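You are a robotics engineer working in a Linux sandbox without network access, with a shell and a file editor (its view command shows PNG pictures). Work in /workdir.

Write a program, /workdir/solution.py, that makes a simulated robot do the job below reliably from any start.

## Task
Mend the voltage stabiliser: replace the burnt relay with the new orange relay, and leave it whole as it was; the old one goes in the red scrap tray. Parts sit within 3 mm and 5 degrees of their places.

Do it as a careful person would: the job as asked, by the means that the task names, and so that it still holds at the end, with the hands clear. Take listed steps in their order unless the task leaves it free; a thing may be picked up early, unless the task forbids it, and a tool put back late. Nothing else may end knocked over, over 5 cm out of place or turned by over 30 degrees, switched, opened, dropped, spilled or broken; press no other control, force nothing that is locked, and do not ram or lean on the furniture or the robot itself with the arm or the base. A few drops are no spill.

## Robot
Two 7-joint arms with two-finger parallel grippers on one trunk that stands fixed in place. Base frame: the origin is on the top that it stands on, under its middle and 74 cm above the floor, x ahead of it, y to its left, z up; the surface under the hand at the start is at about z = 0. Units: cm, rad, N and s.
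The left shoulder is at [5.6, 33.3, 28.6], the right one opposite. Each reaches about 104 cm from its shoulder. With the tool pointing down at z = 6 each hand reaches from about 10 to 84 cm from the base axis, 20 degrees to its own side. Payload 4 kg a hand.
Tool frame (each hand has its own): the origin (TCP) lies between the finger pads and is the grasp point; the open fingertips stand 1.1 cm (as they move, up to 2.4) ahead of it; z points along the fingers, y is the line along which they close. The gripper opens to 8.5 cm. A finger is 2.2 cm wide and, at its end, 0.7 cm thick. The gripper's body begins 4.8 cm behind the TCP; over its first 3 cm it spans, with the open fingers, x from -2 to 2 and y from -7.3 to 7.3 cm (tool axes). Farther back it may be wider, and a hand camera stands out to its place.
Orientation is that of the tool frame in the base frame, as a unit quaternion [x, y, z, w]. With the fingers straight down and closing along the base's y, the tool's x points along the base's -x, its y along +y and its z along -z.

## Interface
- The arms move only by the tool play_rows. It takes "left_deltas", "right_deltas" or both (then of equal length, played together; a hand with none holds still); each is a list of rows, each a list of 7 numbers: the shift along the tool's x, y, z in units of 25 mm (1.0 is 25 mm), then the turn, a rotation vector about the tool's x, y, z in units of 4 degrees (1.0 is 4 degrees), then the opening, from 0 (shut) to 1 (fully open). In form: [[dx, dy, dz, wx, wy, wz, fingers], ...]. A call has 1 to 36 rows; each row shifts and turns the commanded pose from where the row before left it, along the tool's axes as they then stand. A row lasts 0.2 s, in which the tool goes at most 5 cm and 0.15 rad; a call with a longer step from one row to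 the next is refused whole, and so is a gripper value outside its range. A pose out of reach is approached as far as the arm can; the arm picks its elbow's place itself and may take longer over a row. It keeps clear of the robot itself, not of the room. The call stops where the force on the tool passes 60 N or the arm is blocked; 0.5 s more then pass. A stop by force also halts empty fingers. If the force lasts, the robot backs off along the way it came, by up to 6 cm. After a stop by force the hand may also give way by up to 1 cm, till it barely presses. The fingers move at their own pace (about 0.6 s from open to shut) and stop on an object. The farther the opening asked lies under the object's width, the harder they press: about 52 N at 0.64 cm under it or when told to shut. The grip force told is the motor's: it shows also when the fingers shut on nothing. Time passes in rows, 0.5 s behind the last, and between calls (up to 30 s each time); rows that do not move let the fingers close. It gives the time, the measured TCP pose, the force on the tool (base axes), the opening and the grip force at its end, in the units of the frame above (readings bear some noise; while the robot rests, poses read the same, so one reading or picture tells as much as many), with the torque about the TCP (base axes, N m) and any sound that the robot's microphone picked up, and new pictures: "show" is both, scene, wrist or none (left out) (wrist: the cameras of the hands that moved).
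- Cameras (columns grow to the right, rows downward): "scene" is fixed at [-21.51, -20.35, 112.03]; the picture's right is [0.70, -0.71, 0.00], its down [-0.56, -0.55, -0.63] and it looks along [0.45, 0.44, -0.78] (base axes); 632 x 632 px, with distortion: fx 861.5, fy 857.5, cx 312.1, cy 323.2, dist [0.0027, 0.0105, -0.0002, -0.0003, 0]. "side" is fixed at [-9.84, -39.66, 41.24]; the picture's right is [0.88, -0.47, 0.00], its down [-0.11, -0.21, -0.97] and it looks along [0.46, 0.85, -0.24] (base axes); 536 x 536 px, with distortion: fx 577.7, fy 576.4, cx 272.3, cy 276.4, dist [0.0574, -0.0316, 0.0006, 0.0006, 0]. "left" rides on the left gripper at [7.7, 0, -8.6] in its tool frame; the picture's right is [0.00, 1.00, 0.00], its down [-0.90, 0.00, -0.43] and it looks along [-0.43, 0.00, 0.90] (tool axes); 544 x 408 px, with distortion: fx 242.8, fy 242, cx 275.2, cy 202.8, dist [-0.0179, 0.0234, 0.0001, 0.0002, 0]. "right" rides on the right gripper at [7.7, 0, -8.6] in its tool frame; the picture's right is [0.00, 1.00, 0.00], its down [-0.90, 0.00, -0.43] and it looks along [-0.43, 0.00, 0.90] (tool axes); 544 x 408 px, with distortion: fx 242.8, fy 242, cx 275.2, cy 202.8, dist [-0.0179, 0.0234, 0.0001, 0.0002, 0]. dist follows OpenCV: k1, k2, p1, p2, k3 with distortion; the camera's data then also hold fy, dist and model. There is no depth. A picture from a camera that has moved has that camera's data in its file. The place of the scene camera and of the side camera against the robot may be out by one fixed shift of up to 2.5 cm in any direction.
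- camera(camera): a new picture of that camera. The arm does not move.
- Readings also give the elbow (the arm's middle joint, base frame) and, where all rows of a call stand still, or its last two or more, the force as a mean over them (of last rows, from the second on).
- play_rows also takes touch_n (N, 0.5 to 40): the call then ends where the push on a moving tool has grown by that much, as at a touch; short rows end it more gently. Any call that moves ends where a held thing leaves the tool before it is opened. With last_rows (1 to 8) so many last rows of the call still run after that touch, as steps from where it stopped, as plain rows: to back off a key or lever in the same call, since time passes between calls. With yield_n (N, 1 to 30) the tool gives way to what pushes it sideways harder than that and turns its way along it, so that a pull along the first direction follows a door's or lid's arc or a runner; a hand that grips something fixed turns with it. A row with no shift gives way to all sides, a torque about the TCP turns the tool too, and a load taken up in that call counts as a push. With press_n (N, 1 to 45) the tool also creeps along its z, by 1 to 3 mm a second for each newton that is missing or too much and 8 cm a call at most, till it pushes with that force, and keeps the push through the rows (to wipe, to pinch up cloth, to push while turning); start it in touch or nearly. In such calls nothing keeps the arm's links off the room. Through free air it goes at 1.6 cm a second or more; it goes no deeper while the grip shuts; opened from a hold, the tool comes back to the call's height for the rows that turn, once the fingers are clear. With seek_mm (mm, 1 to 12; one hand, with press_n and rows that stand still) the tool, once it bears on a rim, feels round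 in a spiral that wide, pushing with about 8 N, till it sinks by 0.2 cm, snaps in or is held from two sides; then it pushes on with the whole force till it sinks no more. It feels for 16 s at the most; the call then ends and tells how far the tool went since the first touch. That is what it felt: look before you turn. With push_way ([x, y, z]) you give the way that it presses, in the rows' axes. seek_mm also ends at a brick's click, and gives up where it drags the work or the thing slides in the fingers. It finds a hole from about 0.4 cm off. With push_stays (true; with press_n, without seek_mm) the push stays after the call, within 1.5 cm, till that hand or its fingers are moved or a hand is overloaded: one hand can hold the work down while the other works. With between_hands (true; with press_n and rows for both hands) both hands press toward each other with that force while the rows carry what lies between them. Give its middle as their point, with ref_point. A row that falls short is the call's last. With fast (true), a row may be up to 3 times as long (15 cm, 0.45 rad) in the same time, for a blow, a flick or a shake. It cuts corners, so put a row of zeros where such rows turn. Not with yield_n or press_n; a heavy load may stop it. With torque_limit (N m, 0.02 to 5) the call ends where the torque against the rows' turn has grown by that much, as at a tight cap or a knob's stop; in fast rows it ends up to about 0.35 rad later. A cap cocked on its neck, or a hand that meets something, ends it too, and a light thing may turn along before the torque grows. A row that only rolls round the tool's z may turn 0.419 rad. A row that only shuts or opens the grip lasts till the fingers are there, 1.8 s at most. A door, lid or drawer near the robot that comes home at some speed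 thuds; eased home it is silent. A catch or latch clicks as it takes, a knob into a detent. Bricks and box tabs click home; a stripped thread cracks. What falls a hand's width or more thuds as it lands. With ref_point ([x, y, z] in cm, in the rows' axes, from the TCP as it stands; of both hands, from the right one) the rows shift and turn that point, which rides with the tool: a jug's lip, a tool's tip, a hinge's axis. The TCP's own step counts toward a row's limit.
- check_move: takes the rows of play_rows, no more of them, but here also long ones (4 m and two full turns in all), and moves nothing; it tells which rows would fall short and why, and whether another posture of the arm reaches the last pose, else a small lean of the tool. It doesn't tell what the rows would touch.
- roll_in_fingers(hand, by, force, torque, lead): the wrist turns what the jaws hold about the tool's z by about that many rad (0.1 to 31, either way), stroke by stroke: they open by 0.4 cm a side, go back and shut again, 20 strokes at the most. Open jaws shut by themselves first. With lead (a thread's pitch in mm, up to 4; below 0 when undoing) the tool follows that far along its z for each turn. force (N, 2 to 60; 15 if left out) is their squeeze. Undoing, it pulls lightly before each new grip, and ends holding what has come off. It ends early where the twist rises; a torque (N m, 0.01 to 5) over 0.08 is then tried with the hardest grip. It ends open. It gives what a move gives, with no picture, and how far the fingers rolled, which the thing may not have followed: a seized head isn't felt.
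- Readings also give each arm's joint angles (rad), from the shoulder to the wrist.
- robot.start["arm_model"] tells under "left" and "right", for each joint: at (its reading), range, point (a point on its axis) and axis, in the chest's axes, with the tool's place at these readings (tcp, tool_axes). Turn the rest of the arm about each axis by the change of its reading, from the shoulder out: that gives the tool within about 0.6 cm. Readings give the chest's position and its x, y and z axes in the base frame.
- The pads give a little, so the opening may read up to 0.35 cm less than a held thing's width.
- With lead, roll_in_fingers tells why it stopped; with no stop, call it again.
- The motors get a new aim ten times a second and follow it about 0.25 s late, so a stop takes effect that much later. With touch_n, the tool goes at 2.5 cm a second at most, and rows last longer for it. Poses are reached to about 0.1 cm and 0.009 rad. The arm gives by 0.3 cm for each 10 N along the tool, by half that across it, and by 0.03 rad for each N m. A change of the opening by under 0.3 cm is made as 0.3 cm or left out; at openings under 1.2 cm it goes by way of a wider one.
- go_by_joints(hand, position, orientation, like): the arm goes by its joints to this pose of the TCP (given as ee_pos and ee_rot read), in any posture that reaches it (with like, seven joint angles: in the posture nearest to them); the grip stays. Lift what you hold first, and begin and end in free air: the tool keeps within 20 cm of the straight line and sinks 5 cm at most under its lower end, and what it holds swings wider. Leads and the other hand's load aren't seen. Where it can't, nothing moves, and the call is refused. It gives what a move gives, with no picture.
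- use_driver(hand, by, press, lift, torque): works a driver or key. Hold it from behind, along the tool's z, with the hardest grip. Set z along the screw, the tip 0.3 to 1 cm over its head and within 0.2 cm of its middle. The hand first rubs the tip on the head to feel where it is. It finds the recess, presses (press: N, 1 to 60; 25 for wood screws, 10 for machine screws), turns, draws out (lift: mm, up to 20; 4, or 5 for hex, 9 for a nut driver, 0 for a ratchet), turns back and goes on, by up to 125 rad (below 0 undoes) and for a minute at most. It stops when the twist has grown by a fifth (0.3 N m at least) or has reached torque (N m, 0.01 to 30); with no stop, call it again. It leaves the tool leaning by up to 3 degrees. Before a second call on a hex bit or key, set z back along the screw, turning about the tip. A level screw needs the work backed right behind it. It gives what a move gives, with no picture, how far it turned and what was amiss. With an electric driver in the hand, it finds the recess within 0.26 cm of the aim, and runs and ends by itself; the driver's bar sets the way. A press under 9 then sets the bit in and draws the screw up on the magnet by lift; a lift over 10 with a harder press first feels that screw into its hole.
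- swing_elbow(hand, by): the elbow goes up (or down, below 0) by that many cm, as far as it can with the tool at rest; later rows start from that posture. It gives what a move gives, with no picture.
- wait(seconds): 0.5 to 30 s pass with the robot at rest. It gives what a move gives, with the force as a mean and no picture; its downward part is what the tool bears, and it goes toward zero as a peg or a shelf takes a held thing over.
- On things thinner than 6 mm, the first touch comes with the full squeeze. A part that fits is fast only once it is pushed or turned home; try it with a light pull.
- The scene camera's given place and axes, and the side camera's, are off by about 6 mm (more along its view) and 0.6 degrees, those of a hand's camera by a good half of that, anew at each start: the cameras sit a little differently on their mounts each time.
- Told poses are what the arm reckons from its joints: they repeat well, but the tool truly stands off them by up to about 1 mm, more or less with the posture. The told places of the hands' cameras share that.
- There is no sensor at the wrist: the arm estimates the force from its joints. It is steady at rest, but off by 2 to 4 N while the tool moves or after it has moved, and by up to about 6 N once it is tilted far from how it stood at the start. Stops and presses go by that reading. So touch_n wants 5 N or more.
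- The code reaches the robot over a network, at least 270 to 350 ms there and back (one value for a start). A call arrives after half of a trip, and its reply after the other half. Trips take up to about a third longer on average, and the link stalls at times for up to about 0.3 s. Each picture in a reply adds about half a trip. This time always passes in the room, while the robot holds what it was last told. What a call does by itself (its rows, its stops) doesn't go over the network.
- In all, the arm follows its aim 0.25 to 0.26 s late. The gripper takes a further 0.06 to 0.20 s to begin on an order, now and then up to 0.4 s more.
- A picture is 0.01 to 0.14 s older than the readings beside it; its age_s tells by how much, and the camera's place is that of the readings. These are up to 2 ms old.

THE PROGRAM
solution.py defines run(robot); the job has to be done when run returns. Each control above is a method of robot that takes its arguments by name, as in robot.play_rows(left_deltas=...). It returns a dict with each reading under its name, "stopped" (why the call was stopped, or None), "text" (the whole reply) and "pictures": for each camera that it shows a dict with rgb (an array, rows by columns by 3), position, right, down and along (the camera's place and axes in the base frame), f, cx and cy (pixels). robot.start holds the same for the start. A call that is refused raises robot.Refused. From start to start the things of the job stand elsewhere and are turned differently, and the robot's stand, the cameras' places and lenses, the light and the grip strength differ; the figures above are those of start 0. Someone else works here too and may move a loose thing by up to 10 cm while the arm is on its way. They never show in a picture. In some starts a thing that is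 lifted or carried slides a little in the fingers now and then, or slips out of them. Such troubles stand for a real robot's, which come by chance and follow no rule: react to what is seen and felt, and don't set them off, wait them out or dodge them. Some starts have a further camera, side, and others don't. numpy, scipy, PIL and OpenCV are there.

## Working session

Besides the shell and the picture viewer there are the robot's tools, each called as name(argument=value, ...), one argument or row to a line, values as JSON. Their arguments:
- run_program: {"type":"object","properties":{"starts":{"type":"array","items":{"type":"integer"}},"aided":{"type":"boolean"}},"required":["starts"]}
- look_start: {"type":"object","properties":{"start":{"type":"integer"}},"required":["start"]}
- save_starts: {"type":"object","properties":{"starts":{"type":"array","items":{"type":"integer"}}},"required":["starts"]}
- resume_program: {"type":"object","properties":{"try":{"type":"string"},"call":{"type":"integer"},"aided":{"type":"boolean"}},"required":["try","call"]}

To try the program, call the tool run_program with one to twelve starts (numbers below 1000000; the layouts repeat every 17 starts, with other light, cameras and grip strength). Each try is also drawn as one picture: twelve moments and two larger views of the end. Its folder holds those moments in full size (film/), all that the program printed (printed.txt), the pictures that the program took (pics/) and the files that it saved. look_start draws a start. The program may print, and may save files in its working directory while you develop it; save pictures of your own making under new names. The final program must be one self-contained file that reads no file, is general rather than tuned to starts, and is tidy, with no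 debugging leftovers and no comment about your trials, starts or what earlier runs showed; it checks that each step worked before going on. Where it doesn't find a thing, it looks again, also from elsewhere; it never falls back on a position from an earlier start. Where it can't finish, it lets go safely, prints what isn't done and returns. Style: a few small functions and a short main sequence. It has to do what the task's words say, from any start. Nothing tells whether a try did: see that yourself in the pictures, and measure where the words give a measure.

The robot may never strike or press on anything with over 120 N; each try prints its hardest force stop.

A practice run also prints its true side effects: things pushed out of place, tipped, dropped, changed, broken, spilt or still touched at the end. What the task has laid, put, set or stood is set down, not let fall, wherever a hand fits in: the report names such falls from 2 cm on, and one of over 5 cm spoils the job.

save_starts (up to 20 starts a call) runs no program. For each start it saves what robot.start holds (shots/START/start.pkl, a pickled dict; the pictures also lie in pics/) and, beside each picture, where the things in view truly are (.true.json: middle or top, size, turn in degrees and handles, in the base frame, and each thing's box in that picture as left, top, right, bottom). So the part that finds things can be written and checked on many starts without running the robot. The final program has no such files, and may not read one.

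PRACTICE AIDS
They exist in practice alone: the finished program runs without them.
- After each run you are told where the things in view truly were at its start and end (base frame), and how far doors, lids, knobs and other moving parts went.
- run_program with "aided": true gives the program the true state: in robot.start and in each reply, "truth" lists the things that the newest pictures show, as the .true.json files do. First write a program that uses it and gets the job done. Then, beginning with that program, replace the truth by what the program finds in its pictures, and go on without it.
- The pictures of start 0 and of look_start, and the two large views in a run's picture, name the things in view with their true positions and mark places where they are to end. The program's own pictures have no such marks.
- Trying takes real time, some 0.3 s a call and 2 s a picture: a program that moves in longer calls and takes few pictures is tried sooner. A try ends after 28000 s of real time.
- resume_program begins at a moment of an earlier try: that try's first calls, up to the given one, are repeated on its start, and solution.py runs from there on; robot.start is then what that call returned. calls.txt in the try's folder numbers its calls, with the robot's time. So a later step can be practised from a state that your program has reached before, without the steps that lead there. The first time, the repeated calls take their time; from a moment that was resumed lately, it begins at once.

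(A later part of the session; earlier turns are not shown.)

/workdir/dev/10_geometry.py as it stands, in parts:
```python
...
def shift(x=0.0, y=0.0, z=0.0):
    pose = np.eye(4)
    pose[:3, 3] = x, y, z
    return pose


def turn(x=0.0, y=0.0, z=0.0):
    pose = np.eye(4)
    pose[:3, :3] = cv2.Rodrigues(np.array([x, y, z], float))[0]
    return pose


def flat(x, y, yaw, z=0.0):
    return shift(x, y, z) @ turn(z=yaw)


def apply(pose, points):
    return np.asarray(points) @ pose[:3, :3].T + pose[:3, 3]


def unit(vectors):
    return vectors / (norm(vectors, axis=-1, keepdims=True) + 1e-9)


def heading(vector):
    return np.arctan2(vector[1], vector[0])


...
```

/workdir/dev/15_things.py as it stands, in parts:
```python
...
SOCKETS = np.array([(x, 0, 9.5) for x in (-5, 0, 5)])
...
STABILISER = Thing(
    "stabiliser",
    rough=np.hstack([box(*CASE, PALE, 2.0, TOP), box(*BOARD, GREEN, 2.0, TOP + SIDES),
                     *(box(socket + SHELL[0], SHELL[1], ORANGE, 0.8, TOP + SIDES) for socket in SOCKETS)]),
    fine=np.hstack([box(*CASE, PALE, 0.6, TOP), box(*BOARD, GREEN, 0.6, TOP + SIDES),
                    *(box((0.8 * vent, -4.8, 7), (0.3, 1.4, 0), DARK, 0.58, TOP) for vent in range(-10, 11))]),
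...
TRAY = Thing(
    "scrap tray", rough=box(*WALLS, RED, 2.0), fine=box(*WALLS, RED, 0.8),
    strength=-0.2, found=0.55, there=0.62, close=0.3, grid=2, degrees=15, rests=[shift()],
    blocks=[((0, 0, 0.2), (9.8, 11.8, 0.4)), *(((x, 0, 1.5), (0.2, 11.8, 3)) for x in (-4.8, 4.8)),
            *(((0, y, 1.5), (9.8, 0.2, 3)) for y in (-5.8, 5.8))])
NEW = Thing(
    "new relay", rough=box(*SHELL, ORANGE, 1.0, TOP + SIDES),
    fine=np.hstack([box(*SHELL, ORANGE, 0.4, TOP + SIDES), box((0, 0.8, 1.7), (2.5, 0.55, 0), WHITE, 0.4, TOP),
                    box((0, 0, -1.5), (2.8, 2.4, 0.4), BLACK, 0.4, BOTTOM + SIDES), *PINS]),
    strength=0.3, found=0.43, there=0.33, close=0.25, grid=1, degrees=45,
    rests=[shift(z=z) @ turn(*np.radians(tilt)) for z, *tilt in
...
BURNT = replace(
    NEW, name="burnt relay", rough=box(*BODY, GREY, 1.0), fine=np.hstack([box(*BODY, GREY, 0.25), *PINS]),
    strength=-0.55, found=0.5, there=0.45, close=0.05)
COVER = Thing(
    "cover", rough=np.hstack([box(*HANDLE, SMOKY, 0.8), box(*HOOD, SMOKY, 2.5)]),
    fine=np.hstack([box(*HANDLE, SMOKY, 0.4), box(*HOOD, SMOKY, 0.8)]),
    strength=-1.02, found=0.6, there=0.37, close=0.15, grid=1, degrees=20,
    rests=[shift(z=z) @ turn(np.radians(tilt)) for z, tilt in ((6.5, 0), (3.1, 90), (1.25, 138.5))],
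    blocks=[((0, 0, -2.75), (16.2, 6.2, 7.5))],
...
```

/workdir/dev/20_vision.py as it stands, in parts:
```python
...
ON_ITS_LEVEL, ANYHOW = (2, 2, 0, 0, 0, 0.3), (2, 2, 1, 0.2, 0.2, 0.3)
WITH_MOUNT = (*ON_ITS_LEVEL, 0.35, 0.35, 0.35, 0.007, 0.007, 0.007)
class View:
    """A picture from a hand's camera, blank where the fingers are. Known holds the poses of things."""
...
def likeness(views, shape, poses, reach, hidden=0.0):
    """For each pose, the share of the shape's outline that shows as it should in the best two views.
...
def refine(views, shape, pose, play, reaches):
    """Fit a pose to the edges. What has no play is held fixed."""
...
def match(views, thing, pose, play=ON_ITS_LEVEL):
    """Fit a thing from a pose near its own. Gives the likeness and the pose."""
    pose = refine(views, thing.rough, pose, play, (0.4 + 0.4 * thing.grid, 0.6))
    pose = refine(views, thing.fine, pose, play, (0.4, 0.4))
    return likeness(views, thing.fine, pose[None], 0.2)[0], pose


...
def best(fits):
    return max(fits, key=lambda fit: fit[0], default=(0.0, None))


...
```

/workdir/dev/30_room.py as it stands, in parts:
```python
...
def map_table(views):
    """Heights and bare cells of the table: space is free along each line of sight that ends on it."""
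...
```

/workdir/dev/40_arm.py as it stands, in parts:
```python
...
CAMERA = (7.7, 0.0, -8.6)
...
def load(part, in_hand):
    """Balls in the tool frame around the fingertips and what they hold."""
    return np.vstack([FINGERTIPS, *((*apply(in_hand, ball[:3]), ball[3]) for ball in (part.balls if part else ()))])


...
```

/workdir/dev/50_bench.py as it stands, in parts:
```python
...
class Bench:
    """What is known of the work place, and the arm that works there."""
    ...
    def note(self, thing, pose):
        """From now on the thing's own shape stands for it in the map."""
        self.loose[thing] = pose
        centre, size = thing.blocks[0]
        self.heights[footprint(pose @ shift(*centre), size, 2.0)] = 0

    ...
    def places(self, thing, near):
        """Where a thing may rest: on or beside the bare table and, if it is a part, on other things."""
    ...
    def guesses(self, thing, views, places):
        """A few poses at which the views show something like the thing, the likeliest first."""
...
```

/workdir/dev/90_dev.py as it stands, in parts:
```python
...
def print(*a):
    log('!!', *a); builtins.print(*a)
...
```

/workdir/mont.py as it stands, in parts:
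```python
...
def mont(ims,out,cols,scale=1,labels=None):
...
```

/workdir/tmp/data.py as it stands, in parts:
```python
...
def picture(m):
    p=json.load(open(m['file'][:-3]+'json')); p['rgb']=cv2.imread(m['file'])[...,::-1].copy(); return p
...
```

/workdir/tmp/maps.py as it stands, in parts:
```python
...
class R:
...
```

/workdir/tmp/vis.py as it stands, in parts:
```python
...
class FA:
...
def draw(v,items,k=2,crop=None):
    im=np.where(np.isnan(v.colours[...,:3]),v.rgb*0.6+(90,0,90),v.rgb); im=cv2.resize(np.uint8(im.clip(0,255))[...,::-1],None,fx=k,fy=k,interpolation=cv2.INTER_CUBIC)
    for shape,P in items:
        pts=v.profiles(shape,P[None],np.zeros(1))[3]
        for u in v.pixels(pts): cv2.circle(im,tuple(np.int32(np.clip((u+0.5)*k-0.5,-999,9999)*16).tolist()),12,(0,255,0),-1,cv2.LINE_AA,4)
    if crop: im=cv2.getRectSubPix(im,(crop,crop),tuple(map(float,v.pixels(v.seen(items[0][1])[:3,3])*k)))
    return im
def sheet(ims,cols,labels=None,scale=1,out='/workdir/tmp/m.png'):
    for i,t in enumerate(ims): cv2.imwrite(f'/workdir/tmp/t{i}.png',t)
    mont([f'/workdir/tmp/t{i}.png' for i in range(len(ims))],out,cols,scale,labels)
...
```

View /workdir/runs/058_start312/film.png

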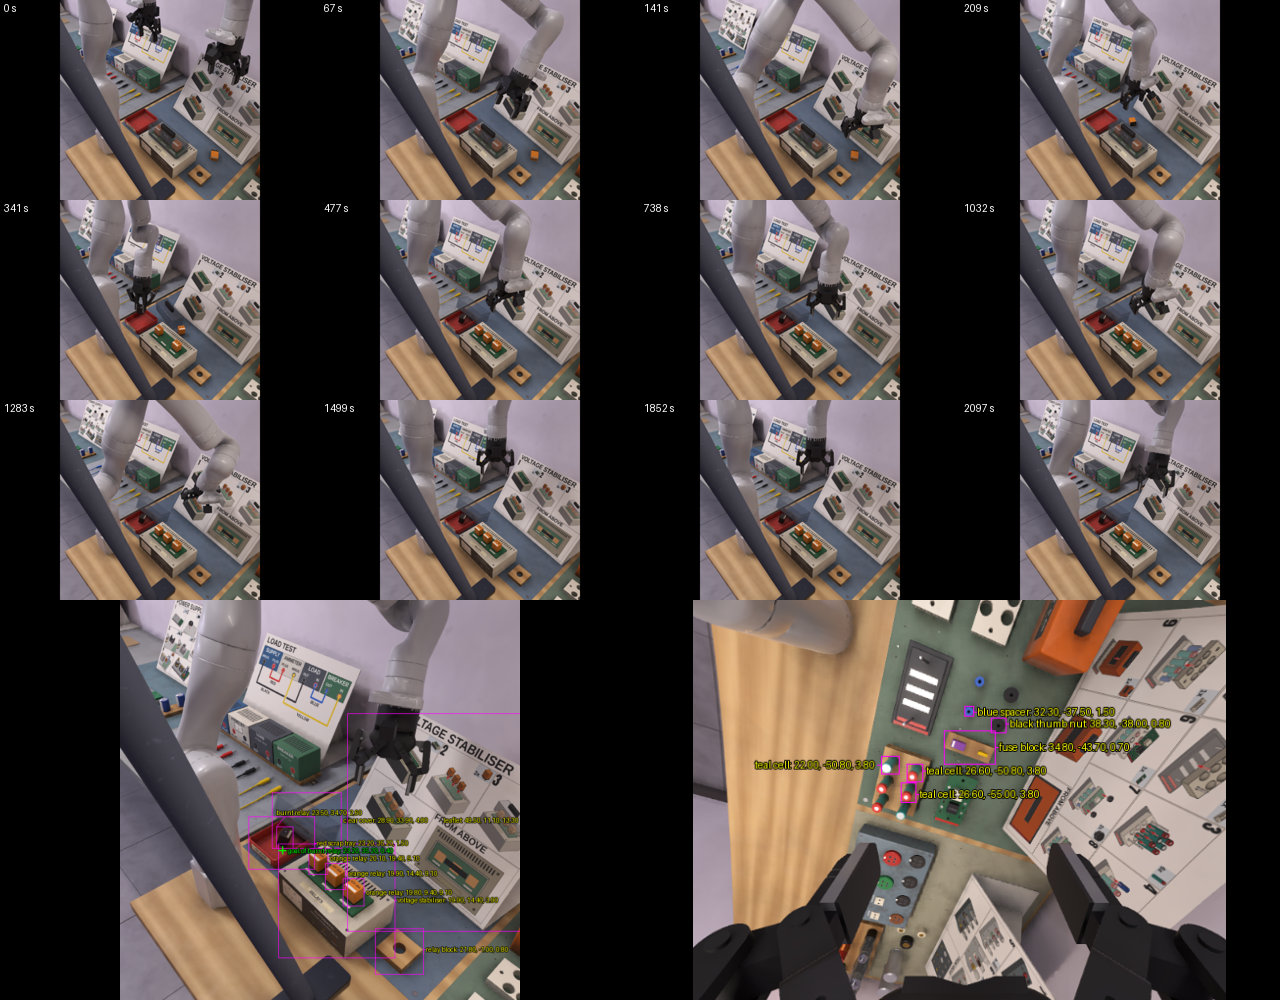

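```bash
cd /workdir && cat dev/20_vision.py; ls runs/058_start312/pics/*.png | xargs -n1 basename | tr '\n' ' ' | cut -c1-1500; cat mont.py; ls tmp | tr '\n' ' ' | cut -c1-2500
```

```text
# ---------------------------------------------------------------- seeing

# How far a fit tends to shift and turn a thing, by the base's axes, and the camera on its mount.
ON_ITS_LEVEL, ANYHOW = (2, 2, 0, 0, 0, 0.3), (2, 2, 1, 0.2, 0.2, 0.3)
WITH_MOUNT = (*ON_ITS_LEVEL, 0.35, 0.35, 0.35, 0.007, 0.007, 0.007)


class View:
    """A picture from a hand's camera, blank where the fingers are. Known holds the poses of things."""

    def __init__(self, arm, picture, known):
        self.arm, self.known, self.told = arm, known, np.eye(4)
        self.told[:3] = np.transpose([picture[key] for key in ("right", "down", "along", "position")])
        self.lens = np.array([[picture["f"], 0, picture["cx"]],
                              [0, picture.get("fy", picture["f"]), picture["cy"]], [0, 0, 1]])
        rgb = cv2.undistort(np.float32(picture["rgb"]), self.lens, np.float64(picture.get("dist", [0] * 5)))
        self.rgb = cv2.GaussianBlur(rgb, (0, 0), 0.7)
        gap, tip = arm.read("opening") / 2 - 0.25, fingertip_lead(arm.read("opening")) + 0.4
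        half = np.array([(-1.0, gap * 0.7, -4.0), (-1.2, gap, -2.0), (-1.2, gap, tip), (1.5, gap, tip),
                         (1.5, gap + 1.7, tip), (1.8, gap + 2.3, -2.2), (1.8, 12.0, -4.0), (-4.0, 12.0, -6.0)])
        hand = self.pixels(apply(self.seen(arm.pose()), np.vstack([half, half[::-1] * (1, -1, 1)])))
        hidden = cv2.fillPoly(np.uint8(cv2.erode(rgb.max(axis=2), np.ones((7, 7))) == 0), [np.int32(hand)], 1)
        self.colours = np.dstack([self.rgb, np.ptp(self.rgb, axis=2)])
        self.colours[hidden > 0] = np.nan

    def seen(self, pose, mount_error=None):
        """A pose, or many, in the camera's frame."""
        error = self.arm.mount_error if mount_error is None else mount_error
        return inv(self.told @ shift(*error[:3]) @ turn(*error[3:])) @ pose

    def pixels(self, points):
        return points[..., :2] / np.maximum(points[..., 2:], 0.1) * self.lens.diagonal()[:2] + self.lens[:2, 2]

    def sample(self, image, points):
        """The values of an image of this view at rows of points in the camera's frame."""
        pixels, values = np.float32(self.pixels(points)), np.zeros(points.shape[:2] + image.shape[2:], "f")
        for rows in (slice(i, i + 30000) for i in range(0, len(pixels), 30000)):
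            values[rows] = cv2.remap(image, pixels[rows], None, cv2.INTER_LINEAR, borderValue=(np.nan,) * 4)
        return values

    def strength(self, points, colour):
        """How strongly a colour shows at points in the base frame."""
        colours = self.sample(self.colours, apply(self.seen(np.eye(4)), points[:, None]))[:, 0]
        return colours @ colour / (colours[:, :3].mean(axis=1) + 25)

    def table(self):
        """An image that is 1 on plain wood or mat, -1 at edges within those colours, and 0 elsewhere."""
        rgb = cv2.GaussianBlur(self.rgb, (0, 0), 1.0) + 5
        white = rgb[rgb.min(axis=2) >= np.percentile(rgb.min(axis=2), 92)].mean(axis=0)
        tone = np.log(rgb / white)
        red, green, blue = np.moveaxis(tone, -1, 0)
        wood = (np.abs(green - blue - 0.38) < 0.23) & (np.abs(red - green - 0.24) < 0.16)
        mat = (np.abs(green - red - 0.25) < 0.17) & (green - blue < 0.2)
        seen = (green > -1.5) & np.isfinite(self.colours[..., 0])
        patches = ndimage.label(ndimage.binary_opening((wood | mat) & seen, np.ones((3, 3))))[0]
        large = (patches > 0) & (np.bincount(patches.ravel())[patches] > 0.025 * patches.size)
        edge = norm(cv2.morphologyEx(tone, cv2.MORPH_GRADIENT, np.ones((5, 5))), axis=2) > 0.35
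        return np.float32(large * np.where(edge, -1, 1))

    def profiles(self, shape, poses, offsets):
        """Colour strength across the outlines of a shape, from inside out, at each of the poses.

        Also gives the pose and the sample of the shape that each profile belongs to.
        """
        seen = self.seen(poses)
        eyes = -np.einsum("nij,ni->nj", seen[:, :3, :3], seen[:, :3, 3])
        along, front, side = (eyes @ shape[way].T - (shape["point"] * shape[way]).sum(axis=1)
                              for way in ("along", "front", "side"))
        pose, sample = np.nonzero((front > 0) & (side <= 0) & (np.abs(along) < 0.9 * norm(eyes, axis=1)[:, None]))
        points = np.einsum("nij,nj->ni", seen[pose, :3, :3], shape["point"][sample]) + seen[pose, :3, 3]
        across = unit(np.cross(points, np.einsum("nij,nj->ni", seen[pose, :3, :3], shape["along"][sample])))
        colours = self.sample(self.colours, points[:, None] + offsets[:, None] * across[:, None])
        if STABILISER in self.known:
            colours[hidden_by_case(self.seen(self.known[STABILISER]), (0, 0, 0), points)] = np.nan
        strength = np.einsum("nkc,nc->nk", colours, shape["colour"][sample])
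        return strength / (colours[..., :3].mean(axis=(1, 2)) + 25)[:, None], pose, sample, points, across

    def edges(self, shape, pose, reach):
        """For outline points: the normals of the planes through the camera and the edges near them."""
        offsets = np.linspace(-reach, reach, 25)
        strength, _, sample, points, across = self.profiles(shape, pose[None], offsets)
        drop = np.nan_to_num(strength[:, :-4] - strength[:, 4:])
        peak = drop.argmax(axis=1)[:, None]
        top = drop.max(axis=1, keepdims=True)
        share = np.maximum(drop - 0.6 * top, 0) * (np.abs(np.arange(21) - peak) <= 4) + 1e-9
        offset = share @ offsets[2:-2] / share.sum(axis=1)
        normals = unit(across - points * (offset / norm(points, axis=1) ** 2)[:, None])
        weight = np.clip(top / 0.08 - 0.25, 0, 1) * (peak % 20 > 0)
        return shape["point"][sample], normals * weight


def likeness(views, shape, poses, reach, hidden=0.0):
    """For each pose, the share of the shape's outline that shows as it should in the best two views.

    Hidden tells how much a stretch of the outline counts that cannot be seen.
    """
    scores = []
    for view in views:
        strength, pose = view.profiles(shape, poses, reach * np.array([-1, -0.5, 0.5, 1]))[:2]
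        votes = np.nan_to_num(np.tanh((strength - strength[:, ::-1])[:, :2] / 0.1).mean(axis=1), nan=hidden)
        scores.append(np.bincount(pose, votes, len(poses)) / (np.bincount(pose, None, len(poses)) + 1e-9))
    return np.sort(scores, axis=0)[-2:].mean(axis=0)


def shows(views, thing, pose, reach, least):
    """Whether what can be seen of a thing's outline has at least that likeness."""
    return likeness(views, thing.fine, pose[None], reach, least - 0.03)[0] >= least


def refine(views, shape, pose, play, reaches):
    """Fit a pose to the edges. What has no play is held fixed."""
    arm, mount_error = views[0].arm, views[0].arm.mount_error
    play = np.pad(play, (0, 12 - len(play)))
    change = np.zeros(np.count_nonzero(play))

    def unpack(change):
        values = np.diag(play)[:, play > 0] @ change
        moved = shift(*pose[:3, 3] + values[:3]) @ turn(*values[3:6]) @ shift(*-pose[:3, 3]) @ pose
        return moved, mount_error + values[6:]

    def misfit(change):
        moved, error = unpack(change)
        gaps = [(unit(apply(view.seen(moved, error), points)) * normals).sum(axis=1) * view.lens[0, 0]
                for view, (points, normals) in zip(views, found)]
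        return np.concatenate([*gaps, *[change / 3] * 9])

    for reach in reaches:
        found = [view.edges(shape, unpack(change)[0], reach) for view in views]
        change = least_squares(misfit, change, loss="cauchy", f_scale=0.7, xtol=1e-3, ftol=1e-4).x
        arm.mount_error = unpack(change)[1]
    return unpack(change)[0]


def match(views, thing, pose, play=ON_ITS_LEVEL):
    """Fit a thing from a pose near its own. Gives the likeness and the pose."""
    pose = refine(views, thing.rough, pose, play, (0.4 + 0.4 * thing.grid, 0.6))
    pose = refine(views, thing.fine, pose, play, (0.4, 0.4))
    return likeness(views, thing.fine, pose[None], 0.2)[0], pose


def find(views, thing, poses, tries, play=ON_ITS_LEVEL):
    """Try a thing at each of the poses, and match it from the best few."""
    reach = 0.4 + 0.4 * thing.grid
    scores, fits = np.zeros(len(poses)), []
    for i in range(0, len(poses), 2000):
        scores[i:i + 2000] = likeness(views, thing.rough, poses[i:i + 2000], reach)
    while len(fits) < tries and (scores > 0).any():
        fits.append(match(views, thing, poses[scores.argmax()], play))
        distance, angle = apart(poses, poses[scores.argmax()])
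        scores[(distance < 2 * reach) & (angle < 0.4)] = 0
    return fits


def best(fits):
    return max(fits, key=lambda fit: fit[0], default=(0.0, None))


def coloured(views, thing, rest, places):
    """Those places at which some view has the main colour of a thing that rests there."""
    colour, middle = thing.rough["colour"][0], thing.blocks[0][0] if thing is not COVER else HANDLE[0]
    return places[np.any([view.strength(places + apply(rest, middle), colour) > thing.strength
                          for view in views], axis=0)]


000_left.png 000_right.png 000_scene.png 000_side.png 006_left.png 009_left.png 011_left.png 014_left.png 016_left.png 021_left.png 025_left.png 030_left.png 035_left.png 041_left.png 045_left.png 051_left.png 054_left.png 068_left.png 071_left.png 075_left.png 078_left.png 083_left.png 087_left.png 091_left.png 106_left.png 109_left.png 113_left.png 126_left.png 129_left.png 133_left.png 136_left.png 143_left.png 149_left.png 153_left.png 156_left.png 162_left.png 165_left.png 175_left.png 179_left.png 191_left.png 194_left.png 197_left.png 201_left.png 204_left.png 207_left.png 211_left.png 214_left.png 218_left.png 225_left.png 228_left.png 231_left.png 235_left.png 238_left.png 241_left.png 244_left.png 248_left.png 251_left.png 256_left.png 258_left.png 261_left.png 264_left.png 267_left.png 272_left.png 276_left.png 279_left.png 283_left.png 286_left.png 289_left.png 295_left.png 299_left.png 302_left.png 305_left.png 308_left.png 311_left.png 315_left.png 318_left.png 321_left.png 327_left.png 331_left.png 334_left.png 337_left.png 340_left.png 343_left.png 348_left.png 351_left.png 354_left.png 359_left.png 361_left.png 363_left.png 366_left.png 368_left.png 371_left.png 375_left.png 379_left.png 382_left.png 385_left.png 389_left.png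 395_left.png 398_left.png 401_left.png 405_left.png 408_left.png 411_left.png 415_left.png 418_left.png 421_left.png 428_left.png 431_left.png 434_left.png 437_left.png 440_left.png 443_left.png 447_left.png 450_left.png 453_left.png 458
from PIL import Image, ImageDraw
def mont(ims,out,cols,scale=1,labels=None):
    ims=[Image.open(i) if isinstance(i,str) else (i if isinstance(i,Image.Image) else Image.fromarray(i)) for i in ims]
    w=int(max(i.width for i in ims)*scale);h=int(max(i.height for i in ims)*scale)
    rows=(len(ims)+cols-1)//cols
    M=Image.new('RGB',(w*cols,h*rows))
    for k,i in enumerate(ims):
        j=i.convert('RGB').resize((int(i.width*scale),int(i.height*scale)),Image.LANCZOS)
        if labels: ImageDraw.Draw(j).text((3,3),str(labels[k]),fill=(255,255,0))
        M.paste(j,((k%cols)*w,(k//cols)*h))
    M.save(out)
c2.py c3.py c4.py cal.py conf.py data.py dbg.py e1.txt e2.txt ed.py ep.py lg.py m.png m2.png maps.py mock.py mv.py plan.py s0_left.png s0_right.png s0_scene.png s0_side.png show.py sum.py t.py t0.png t1.png t10.png t11.png t12.png t13.png t14.png t15.png t16.png t17.png t18.png t19.png t2.png t20.png t21.png t22.png t23.png t24.png t25.png t26.png t27.png t3.png t4.png t5.png t6.png t7.png t8.png t9.png v0.py v1.py v2.py v3.py v4.py v5.py v6.py v7.py v8.py v9.py vis.py 
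```

```bash
cd /workdir && python -c "
from mont import mont
n=[109,113,175,179,191,194,197,201,204,207,211,214]
mont([f'runs/058_start312/pics/{i:03d}_left.png' for i in n],'tmp/t0.png',3,0.9,n)"; cat tmp/data.py; cat tmp/mv.py; cat runs/058_start312/pics/201_left.json; sed -n 172,192p runs/058_start312/calls.txt
```

```text
import sys,glob,json,os; sys.path.insert(0,'/workdir')
import numpy as np, cv2
from mont import mont
def shots(r):
    fs=sorted(f for f in glob.glob(f'/workdir/runs/{r}/pics/*.png') if not os.path.basename(f).startswith('000') and ('left' in f or 'right' in f))
    out=[]
    for f,l in zip(fs,open(f'/workdir/runs/{r}/meta.txt')):
        m=json.loads(l); m['file']=f; m['run']=r; m['tool']=np.array(m['tool']); m['i']=len(out); out.append(m)
    return out
def picture(m):
    p=json.load(open(m['file'][:-3]+'json')); p['rgb']=cv2.imread(m['file'])[...,::-1].copy(); return p
RUNS=[os.path.basename(os.path.dirname(f)) for f in sorted(glob.glob('/workdir/runs/*/meta.txt')) if int(f.split('/')[-2][:3])>=12]
def runs(*n): return [r for r in RUNS if int(r[:3]) in n]
from maps import *
from multiprocessing import Pool
def one(r):
    S=shots(r); rng=np.random.default_rng(0)
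    for m in S: m.setdefault('loose',{}); m.setdefault('mount',[0]*6)
    K=S[4]['known'] if len(S[4]['known'])>=4 and 'orange relay' in S[4]['known'] else S[9]['known']; F=lambda n,d=0: flat(*K[n]['centre'][:2],np.radians(K[n]['yaw']+d))
    b=Bench(R()); b.arm,b.idle_arm=b.idle_arm,b.arm; a=b.arm
    V=[m for m in S[:5] if m['tag'].startswith('survey')]
    h,b.bare=map_table([sview(m) for m in V]); b.heights=np.minimum(b.heights,h)
    at=F('orange relay')@NEW.rests[1]@shift(z=0.43)
    b.note(STABILISER,F('voltage stabiliser',180)); b.note(TRAY,F('red scrap tray')); b.note(NEW,at)
    room=b.room(without=[NEW]); free=ndimage.distance_transform_edt(room.heights<1); C=[]; bad=[]
    while len(C)<60:
        d,ang=rng.uniform(3,10),rng.uniform(0,6.28)
        p=shift(*at[:3,3]+(d*np.cos(ang),d*np.sin(ang),0))@turn(z=rng.uniform(-.5,.5))@shift(*-at[:3,3])@at
        if free[round(p[0,3]+20),round(p[1,3]+80)]<3: continue
        G=list(grips(NEW,p)); c=(np.array([g[0] for g in G])+a.cost(room,np.array([p@g[1] for g in G]))).min(); C.append(c)
        if c>200: bad.append(tuple(np.round(p[:2,3]).astype(int).tolist()))
    return f"L{int(r[9:])%17} at {at[:2,3].round()} pct {np.percentile(C,[50,90,100]).round()} bad {len(bad)} {bad[:8]}"
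seen={}
for r in RUNS:
    if r not in('039_start41','050_start64') and len(shots(r))>=10: seen[int(r[9:])%17]=r
with Pool(2) as P:
    for o in P.imap(one,[seen[k] for k in sorted(seen)]): print(o)
{"position": [34.12, 24.46, 22.07], "right": [0.6676, -0.7446, -0.0027], "down": [-0.6375, -0.5735, 0.5146], "along": [-0.3847, -0.3418, -0.8575], "f": 242.8, "cx": 275.2, "cy": 202.8, "fy": 242.0, "dist": [-0.0179, 0.0234, 0.0001, 0.0002, 0], "model": "radial", "age_s": 0.024}172 462.2 s check_move
173 468.8 s play_rows
174 469.1 s camera
175 469.9 s check_move
176 476.6 s play_rows
177 476.9 s camera
178 480.3 s check_move
179 487.0 s play_rows
180 487.3 s camera
181 488.1 s check_move
182 493.4 s play_rows
183 496.8 s swing_elbow
184 497.2 s camera
185 501.2 s play_rows
186 503.1 s play_rows
187 504.1 s play_rows
188 504.7 s check_move
189 508.3 s play_rows
190 508.6 s camera
191 509.5 s check_move
192 514.5 s play_rows
```

View /workdir/tmp/t0.png

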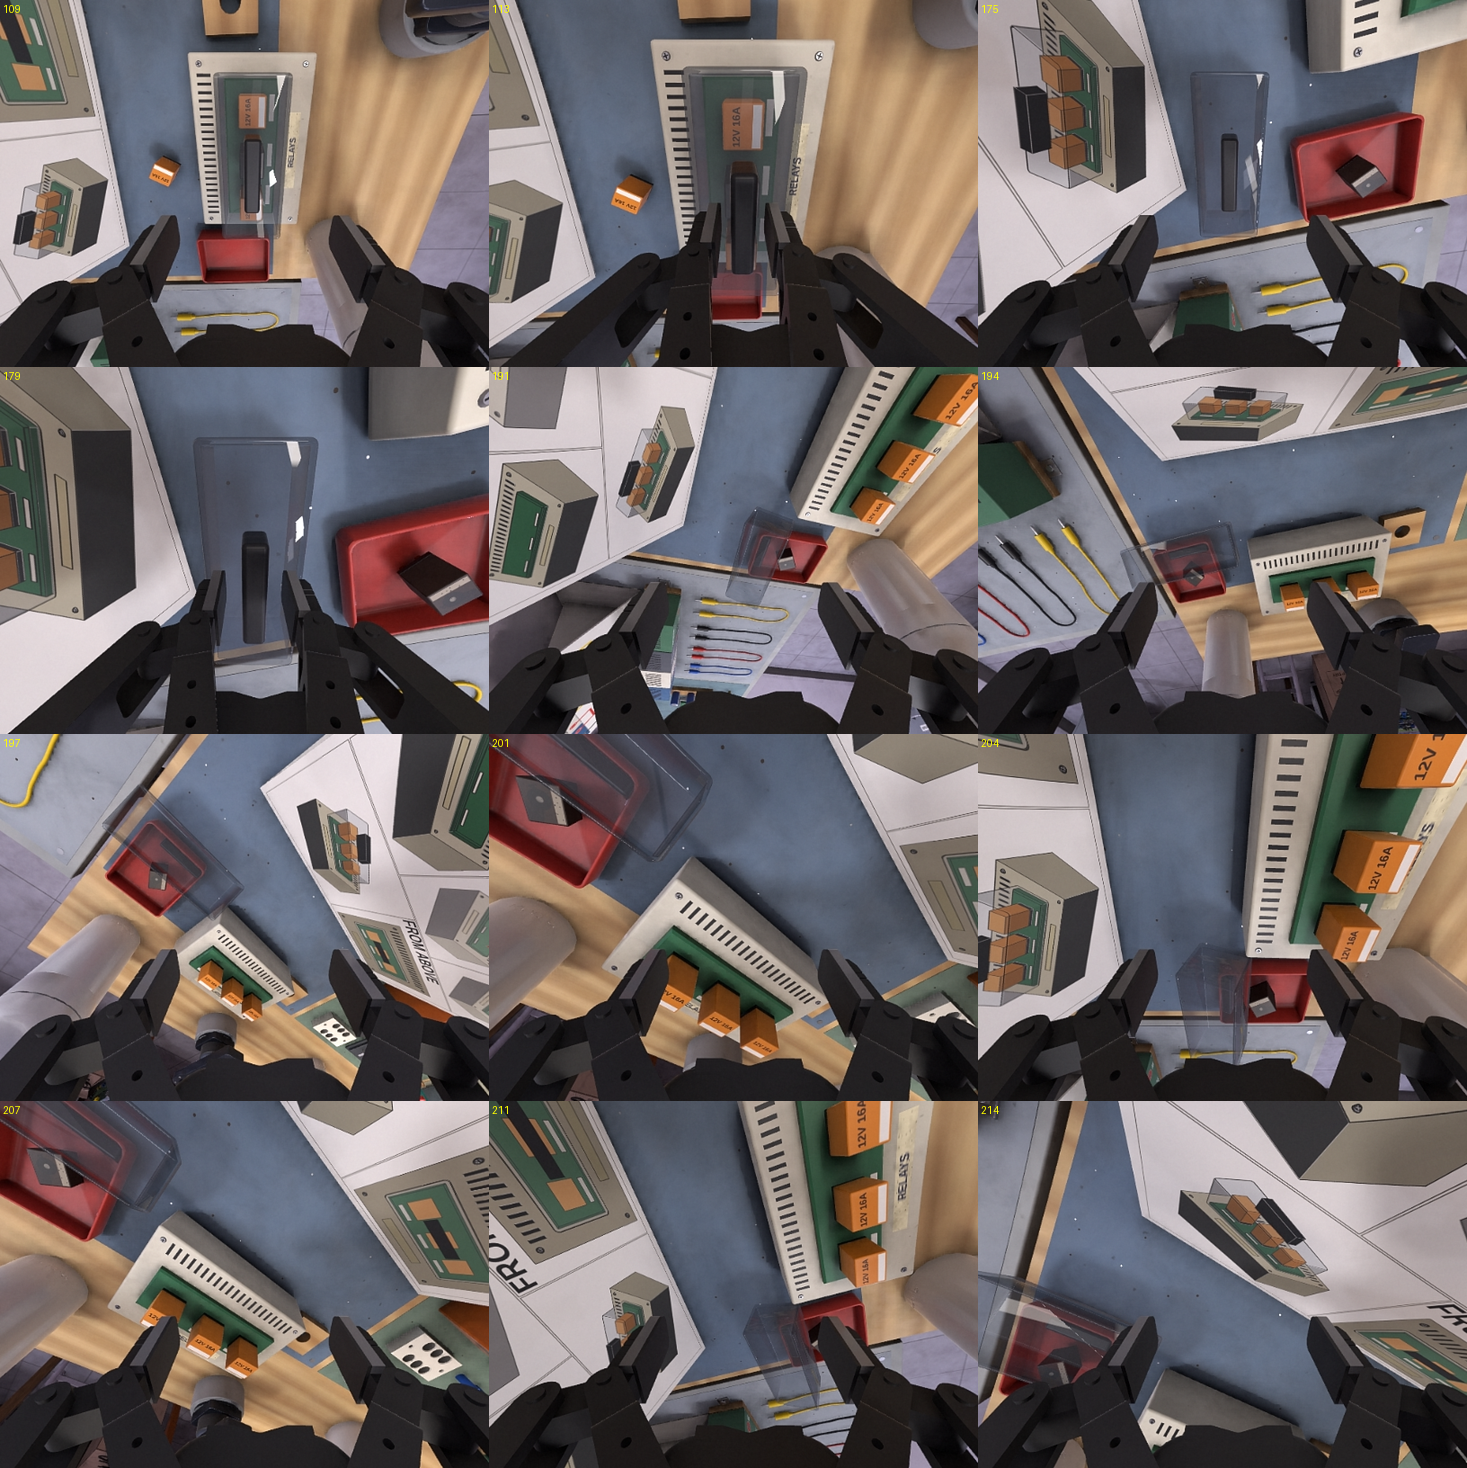

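```bash
cd /workdir && cat tmp/maps.py | head -40; cat tmp/vis.py | head -50; cat tmp/c4.py; cat start0/pics/000_left.json; nproc
```

```text
import sys,pickle; sys.path.insert(0,'/workdir')
from data import *
import solution as s
from solution import *
from vis import FA, sheet
import builtins; print=builtins.print; s.log=lambda *a: None
class R:
    Refused=KeyError
    start=pickle.load(open('/workdir/shots/5/start.pkl','rb'))
    def check_move(s,**k): return {}
TH={t.name:t for t in (STABILISER,TRAY,NEW,BURNT,COVER)}
def sview(m):
    a=FA(); a.mount_error=np.array(m['mount']); a.m=m; return View(a,picture(m),{TH[n]:np.array(p) for n,p in m['loose'].items()})
def bench_at(r,i):
    S=shots(r); b=Bench(R()); b.arm,b.idle_arm=b.idle_arm,b.arm
    b.heights,b.bare=map_table([sview(m) for m in S[:5] if m["tag"].startswith("survey")])
    for m in (S[11],S[i]):
        b.loose={}
        for n,p in m['loose'].items(): b.note(TH[n],np.array(p))
    return b,S
def mapim(room):
    im=cv2.applyColorMap(np.uint8(room.heights.clip(0,27)*9),cv2.COLORMAP_JET); im[room.bare]=255
    im[::10,::10]=0
    return cv2.resize(im[::-1,:30:-1],None,fx=4,fy=4,interpolation=0)
if __name__=='__main__':
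    ims=[]
    for r in runs(*map(int,sys.argv[1:])):
        if len(shots(r))>10: b,S=bench_at(r,11); ims+=[mapim(b.room())]
    sheet(ims+[cv2.imread(S[1]['file']),cv2.imread(S[3]['file'])],3)
import sys,time; sys.path.insert(0,'/workdir/tmp')
from data import *
for f in ('10_geometry','15_things','20_vision','30_room'): exec(compile(open(f'/workdir/dev/{f}.py').read(),f,'exec'))
np.set_printoptions(precision=2,suppress=True,linewidth=200)
class FA:
    def __init__(s): s.mount_error=np.zeros(6)
    def pose(s): return s.m['tool']
    def read(s,n): return s.m['opening']
    def view(s,m): s.m=m; v=View(s,picture(m),{}); v.m=m; return v
def case(m):
    k=m['known']['voltage stabiliser']; return flat(*k['centre'][:2],np.radians(k['yaw']+180))
def err(P,T): return np.r_[P[:3,3]-T[:3,3],np.degrees(Rotation.from_matrix(P[:3,:3]@T[:3,:3].T).as_rotvec())]
def draw(v,items,k=2,crop=None):
    im=np.where(np.isnan(v.colours[...,:3]),v.rgb*0.6+(90,0,90),v.rgb); im=cv2.resize(np.uint8(im.clip(0,255))[...,::-1],None,fx=k,fy=k,interpolation=cv2.INTER_CUBIC)
    for shape,P in items:
        pts=v.profiles(shape,P[None],np.zeros(1))[3]
        for u in v.pixels(pts): cv2.circle(im,tuple(np.int32(np.clip((u+0.5)*k-0.5,-999,9999)*16).tolist()),12,(0,255,0),-1,cv2.LINE_AA,4)
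    if crop: im=cv2.getRectSubPix(im,(crop,crop),tuple(map(float,v.pixels(v.seen(items[0][1])[:3,3])*k)))
    return im
def sheet(ims,cols,labels=None,scale=1,out='/workdir/tmp/m.png'):
    for i,t in enumerate(ims): cv2.imwrite(f'/workdir/tmp/t{i}.png',t)
    mont([f'/workdir/tmp/t{i}.png' for i in range(len(ims))],out,cols,scale,labels)
def true(m,n):
    x=m['known'][n]; P=shift(*x['centre'])@turn(z=np.radians(x['yaw']))@turn(x=np.radians(90*round(x['tilt']/90)))
    return P@shift(z={'clear cover':2.7,'voltage stabiliser':-3.9,'red scrap tray':-1.5}.get(n,0.45 if x['tilt']>45 else 0.4))
def calibrated(r):
    S=shots(r); a=FA(); V=[a.view(m) for m in S if m['tag'] in('survey','study')]
    if len(V)>4:
        MS=(.35,.35,.35,.007,.007,.007)
        P=refine(V[4:],STABILISER.rough,case(S[3]),WITH_MOUNT,(1.2,0.6)); refine(V,STABILISER.fine,P,WITH_MOUNT,(0.4,0.4))
    return S,a
CAL=[r for r in RUNS if any(m['tag']=='study' for m in shots(r))]

def view(m):
    a=FA(); a.mount_error=np.array(m['mount']); return a.view(m)
from maps import *
import json
ims=[]
b,S=bench_at('047_start64',14); ims.append(mapim(b.room()))
h,bare=map_table([sview(m) for m in S[13:15]]); b.heights=np.minimum(b.heights,h); b.bare|=bare; ims.append(mapim(b.room()))
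b,S=bench_at('050_start64',14); ims.append(mapim(b.room()))
h,bare=map_table([sview(m) for m in S[13:15]]); b.heights=np.minimum(b.heights,h); b.bare|=bare; ims.append(mapim(b.room()))
cv2.imwrite('m.png',np.vstack([np.hstack(ims[:2]),np.hstack(ims[2:])]))
fs=sorted(glob.glob('/workdir/runs/046_start64/pics/*left.png'))
print(len(fs))
cv2.imwrite('m2.png',np.hstack([cv2.imread(f) for f in fs[-3:]]))
{"position": [23.95, 44.2, 51.15], "right": [-0.0047, 1.0, -0.004], "down": [0.9026, 0.006, 0.4305], "along": [0.4304, -0.0015, -0.9026], "f": 242.8, "cx": 275.2, "cy": 202.8, "fy": 242.0, "dist": [-0.0179, 0.0234, 0.0001, 0.0002, 0], "model": "radial", "age_s": 0.09}2
```

```bash
cd /workdir/tmp && cat > f312.py <<'E'
from maps import *
from vis import draw
RUN='/workdir/runs/058_start312/pics/'
st=R.start
def told(p):
    T=np.eye(4); T[:3]=np.transpose([p[k] for k in("right","down","along","position")]); return T
T0=shift(*st['left_ee_pos'])@turn(*Rotation.from_quat(st['left_ee_rot']).as_rotvec())
MOUNT=inv(T0)@told(st['pictures']['left'])
A=FA()
CASEP=flat(19.9,14.4,np.radians(88)); TRAYP=flat(23.2,35.2,np.radians(91))
def V(i,known=None,op=8.5):
    m=dict(file=f'{RUN}{i:03d}_left.png',opening=op); p=picture(m); m['tool']=told(p)@inv(MOUNT); A.m=m
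    return View(A,p,{STABILISER:CASEP,TRAY:TRAYP} if known is None else known)
IDS=[int(os.path.basename(f)[:3]) for f in sorted(glob.glob(RUN+'*left.png'))][1:]
b=Bench(R()); b.arm,b.idle_arm=b.idle_arm,b.arm
sv=[V(i,{}) for i in IDS[:5]]; cv=[V(i,{}) for i in IDS[5:7]]
P=refine(cv,STABILISER.rough,CASEP,WITH_MOUNT,(1.2,.6)); P=refine(sv+cv,STABILISER.fine,P,WITH_MOUNT,(.4,.4))
h,b.bare=map_table(sv); b.heights=np.minimum(b.heights,h); b.note(STABILISER,CASEP); b.note(TRAY,TRAYP); b.seated={NEW}; b.seats[NEW]=shift(*SOCKETS[1])
b.loose[BURNT]=flat(23.5,34.7,np.radians(-149),3.0)
def desc(P): return f"{P[:3,3].round(1)} mid {apply(P,(0,0,-2.7)).round(1)} yaw {np.degrees(heading(P[:,0])):.0f} tilt {np.degrees(np.arccos(P[2,2])):.0f}"
if __name__=='__main__':
    print(A.mount_error,P[:3,3])
    views=[V(i) for i in (191,194,197)]
    F=[]
    for t in range(-180,180,10):
        g=shift(28.9,33.9,4.8)@turn(z=np.radians(-89))@turn(np.radians(t))@shift(z=2.7)
        F.append(match(views,COVER,g,ANYHOW))
    for sc,P in sorted(F,key=lambda f:-f[0])[:6]: print(round(sc,2),desc(P))
    P=best(F)[1]; np.save('p312.npy',P)
    sheet([draw(V(i),[(COVER.fine,P)],3,480) for i in (191,194,197,201,204,207)],3)
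E
python f312.py
```

```text
[-0.34  0.16 -0.06  0.   -0.   -0.  ] [19.95 14.4   0.  ]
0.74 [27.8 33.9  2.4] mid [28.8 34.   4.9] yaw -89 tilt 158
0.74 [27.8 33.9  2.4] mid [28.8 34.   4.9] yaw -89 tilt 158
0.74 [27.8 33.9  2.4] mid [28.8 34.   4.9] yaw -89 tilt 158
0.57 [30.6 33.9  9.1] mid [29.6 34.   6.6] yaw -90 tilt 22
0.57 [30.6 34.   9.1] mid [29.6 34.   6.6] yaw -89 tilt 22
0.52 [30.8 33.8  8.3] mid [29.2 33.8  6.2] yaw -90 tilt 38
```

View /workdir/tmp/m.png

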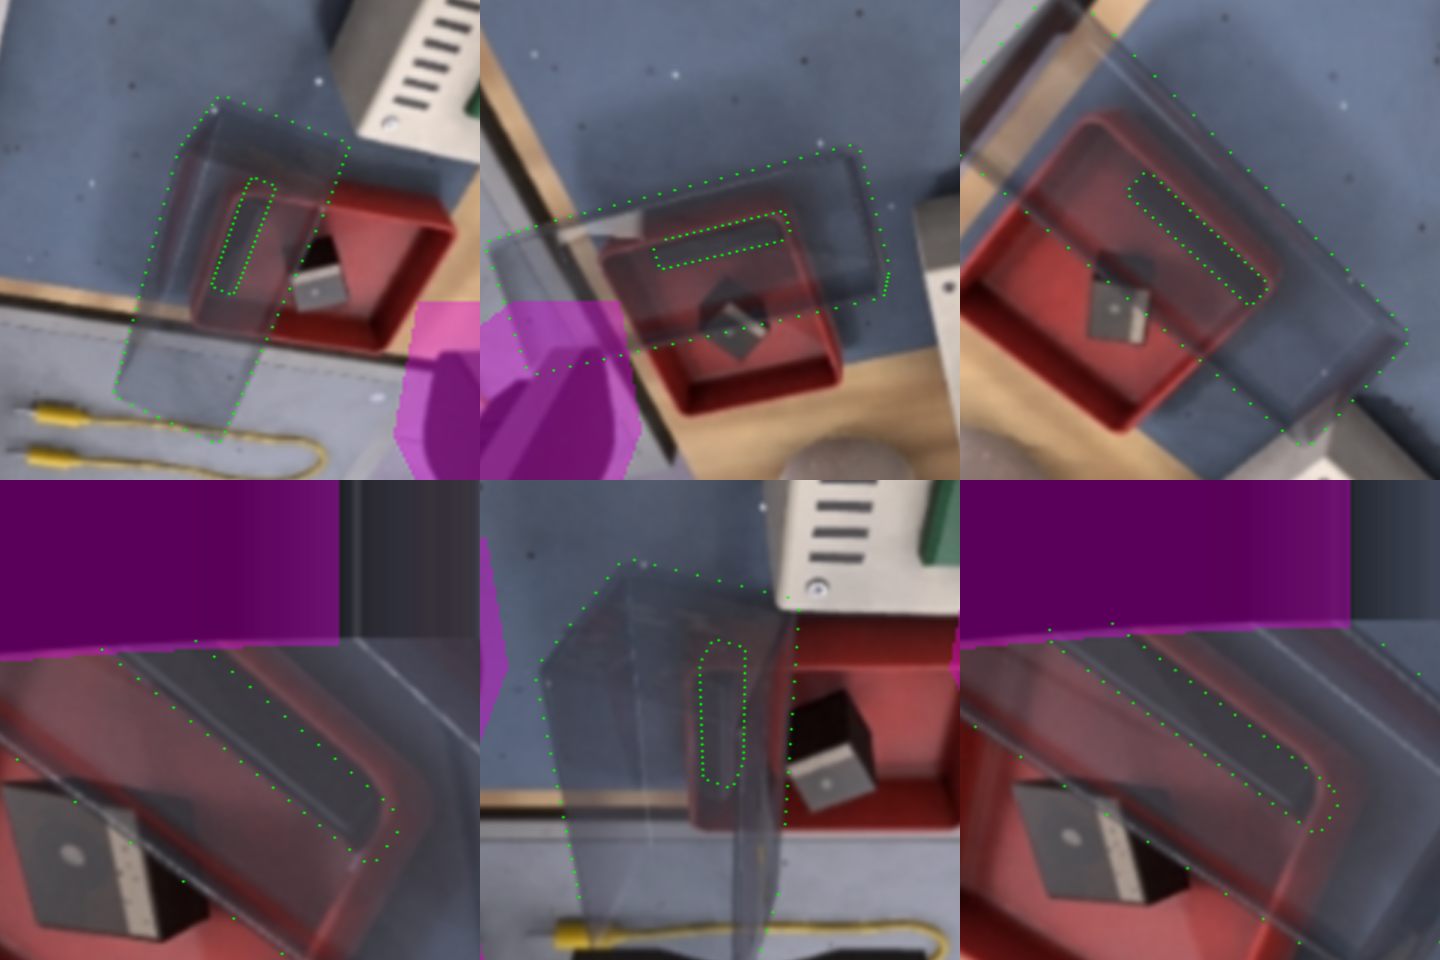

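```bash
cd /workdir/tmp && cat > g312.py <<'E'
from f312 import *
import time
P=np.load('p312.npy')
def aim(ids):
    M=np.zeros((3,3)); r=np.zeros(3)
    for i in ids:
        V(i); T=A.m['tool']; o=apply(T,CAMERA); d=T[:3,:3]@unit(np.array([-.3,0,.95])); Q=np.eye(3)-np.outer(d,d); M+=Q; r+=Q@o
    return np.linalg.solve(M,r)
n=aim((191,194,197)); print('near',n,'dist',norm((n-P[:3,3])[:2]))
views=[V(i) for i in (191,194,197)]
for nn in (n,(n+P[:3,3])/2):
    t=time.time(); pl=b.places(COVER,shift(*nn)); print(len(pl))
    for g in b.guesses(COVER,views,pl): print('  ',round(likeness(views,COVER.fine,g[None],.2)[0],2),desc(g))
    print(round(time.time()-t))
hi=[]
for i in IDS:
    V(i)
    if i>190 and abs(A.m['tool'][2,3]-38)<.3: hi.append(i)
print(hi)
for k in range(0,15,5):
    views=[V(i) for i in hi[k:k+5]]; t=time.time(); pl=b.places(COVER,None); print(hi[k:k+5],len(pl),'true',match(views,COVER,P,ANYHOW)[0])
    for g in b.guesses(COVER,views,pl): print('  ',round(likeness(views,COVER.fine,g[None],.2)[0],2),desc(g))
    print(round(time.time()-t))
E
python g312.py
```

```text
near [33.9  25.63  7.11] dist 10.269568750905485
2486
   0.59 [27.1 19.   0.6] mid [28.1 18.9  3.1] yaw -92 tilt 158
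   0.53 [28.7 16.   5.1] mid [30.  16.   7.5] yaw -91 tilt 152
   0.52 [43.2 23.2  5.3] mid [43.  23.4  2.6] yaw 74 tilt 7
7
2598
   0.59 [27.1 19.   0.6] mid [28.1 18.9  3.1] yaw -92 tilt 158
   0.54 [26.9 14.   0.4] mid [27.9 14.   2.9] yaw -91 tilt 158
   0.53 [28.7 16.   5.1] mid [30.  16.   7.5] yaw -91 tilt 152
7
[256, 258, 261, 264, 267, 359, 361, 363, 366, 368, 458, 460, 462, 464, 467, 558, 561, 563, 566, 568, 662, 664, 666, 669, 672, 761, 763, 765, 767, 769]
[256, 258, 261, 264, 267] 5572 true 0.7522669505982874
   0.45 [-0.1  2.4  3.1] mid [-0.2 -0.3  3.1] yaw 180 tilt 90
   0.41 [0.7 2.9 6.5] mid [0.7 2.9 3.8] yaw 1 tilt 0
   0.39 [3.9 2.3 1.2] mid [4.1 0.6 3.3] yaw -174 tilt 138
15
[359, 361, 363, 366, 368] 5572 true 0.6538255475814134
   0.36 [43.8 22.7  1.2] mid [45.4 22.   3.3] yaw -113 tilt 138
   0.34 [43.3 24.6  6.5] mid [43.3 24.6  3.8] yaw 78 tilt 0
   0.34 [ 31.3 -12.8   3.1] mid [ 31.3 -15.5   3.1] yaw 180 tilt 90
18
[458, 460, 462, 464, 467] 5572 true 0.6384544508911485
   0.43 [ 21.8 -14.1   1.2] mid [ 21.8 -12.3   3.3] yaw -2 tilt 138
   0.41 [0.9 3.  6.5] mid [0.9 3.  3.8] yaw -1 tilt 0
   0.38 [27.9 34.7  1.2] mid [29.7 34.5  3.3] yaw -96 tilt 138
13
```

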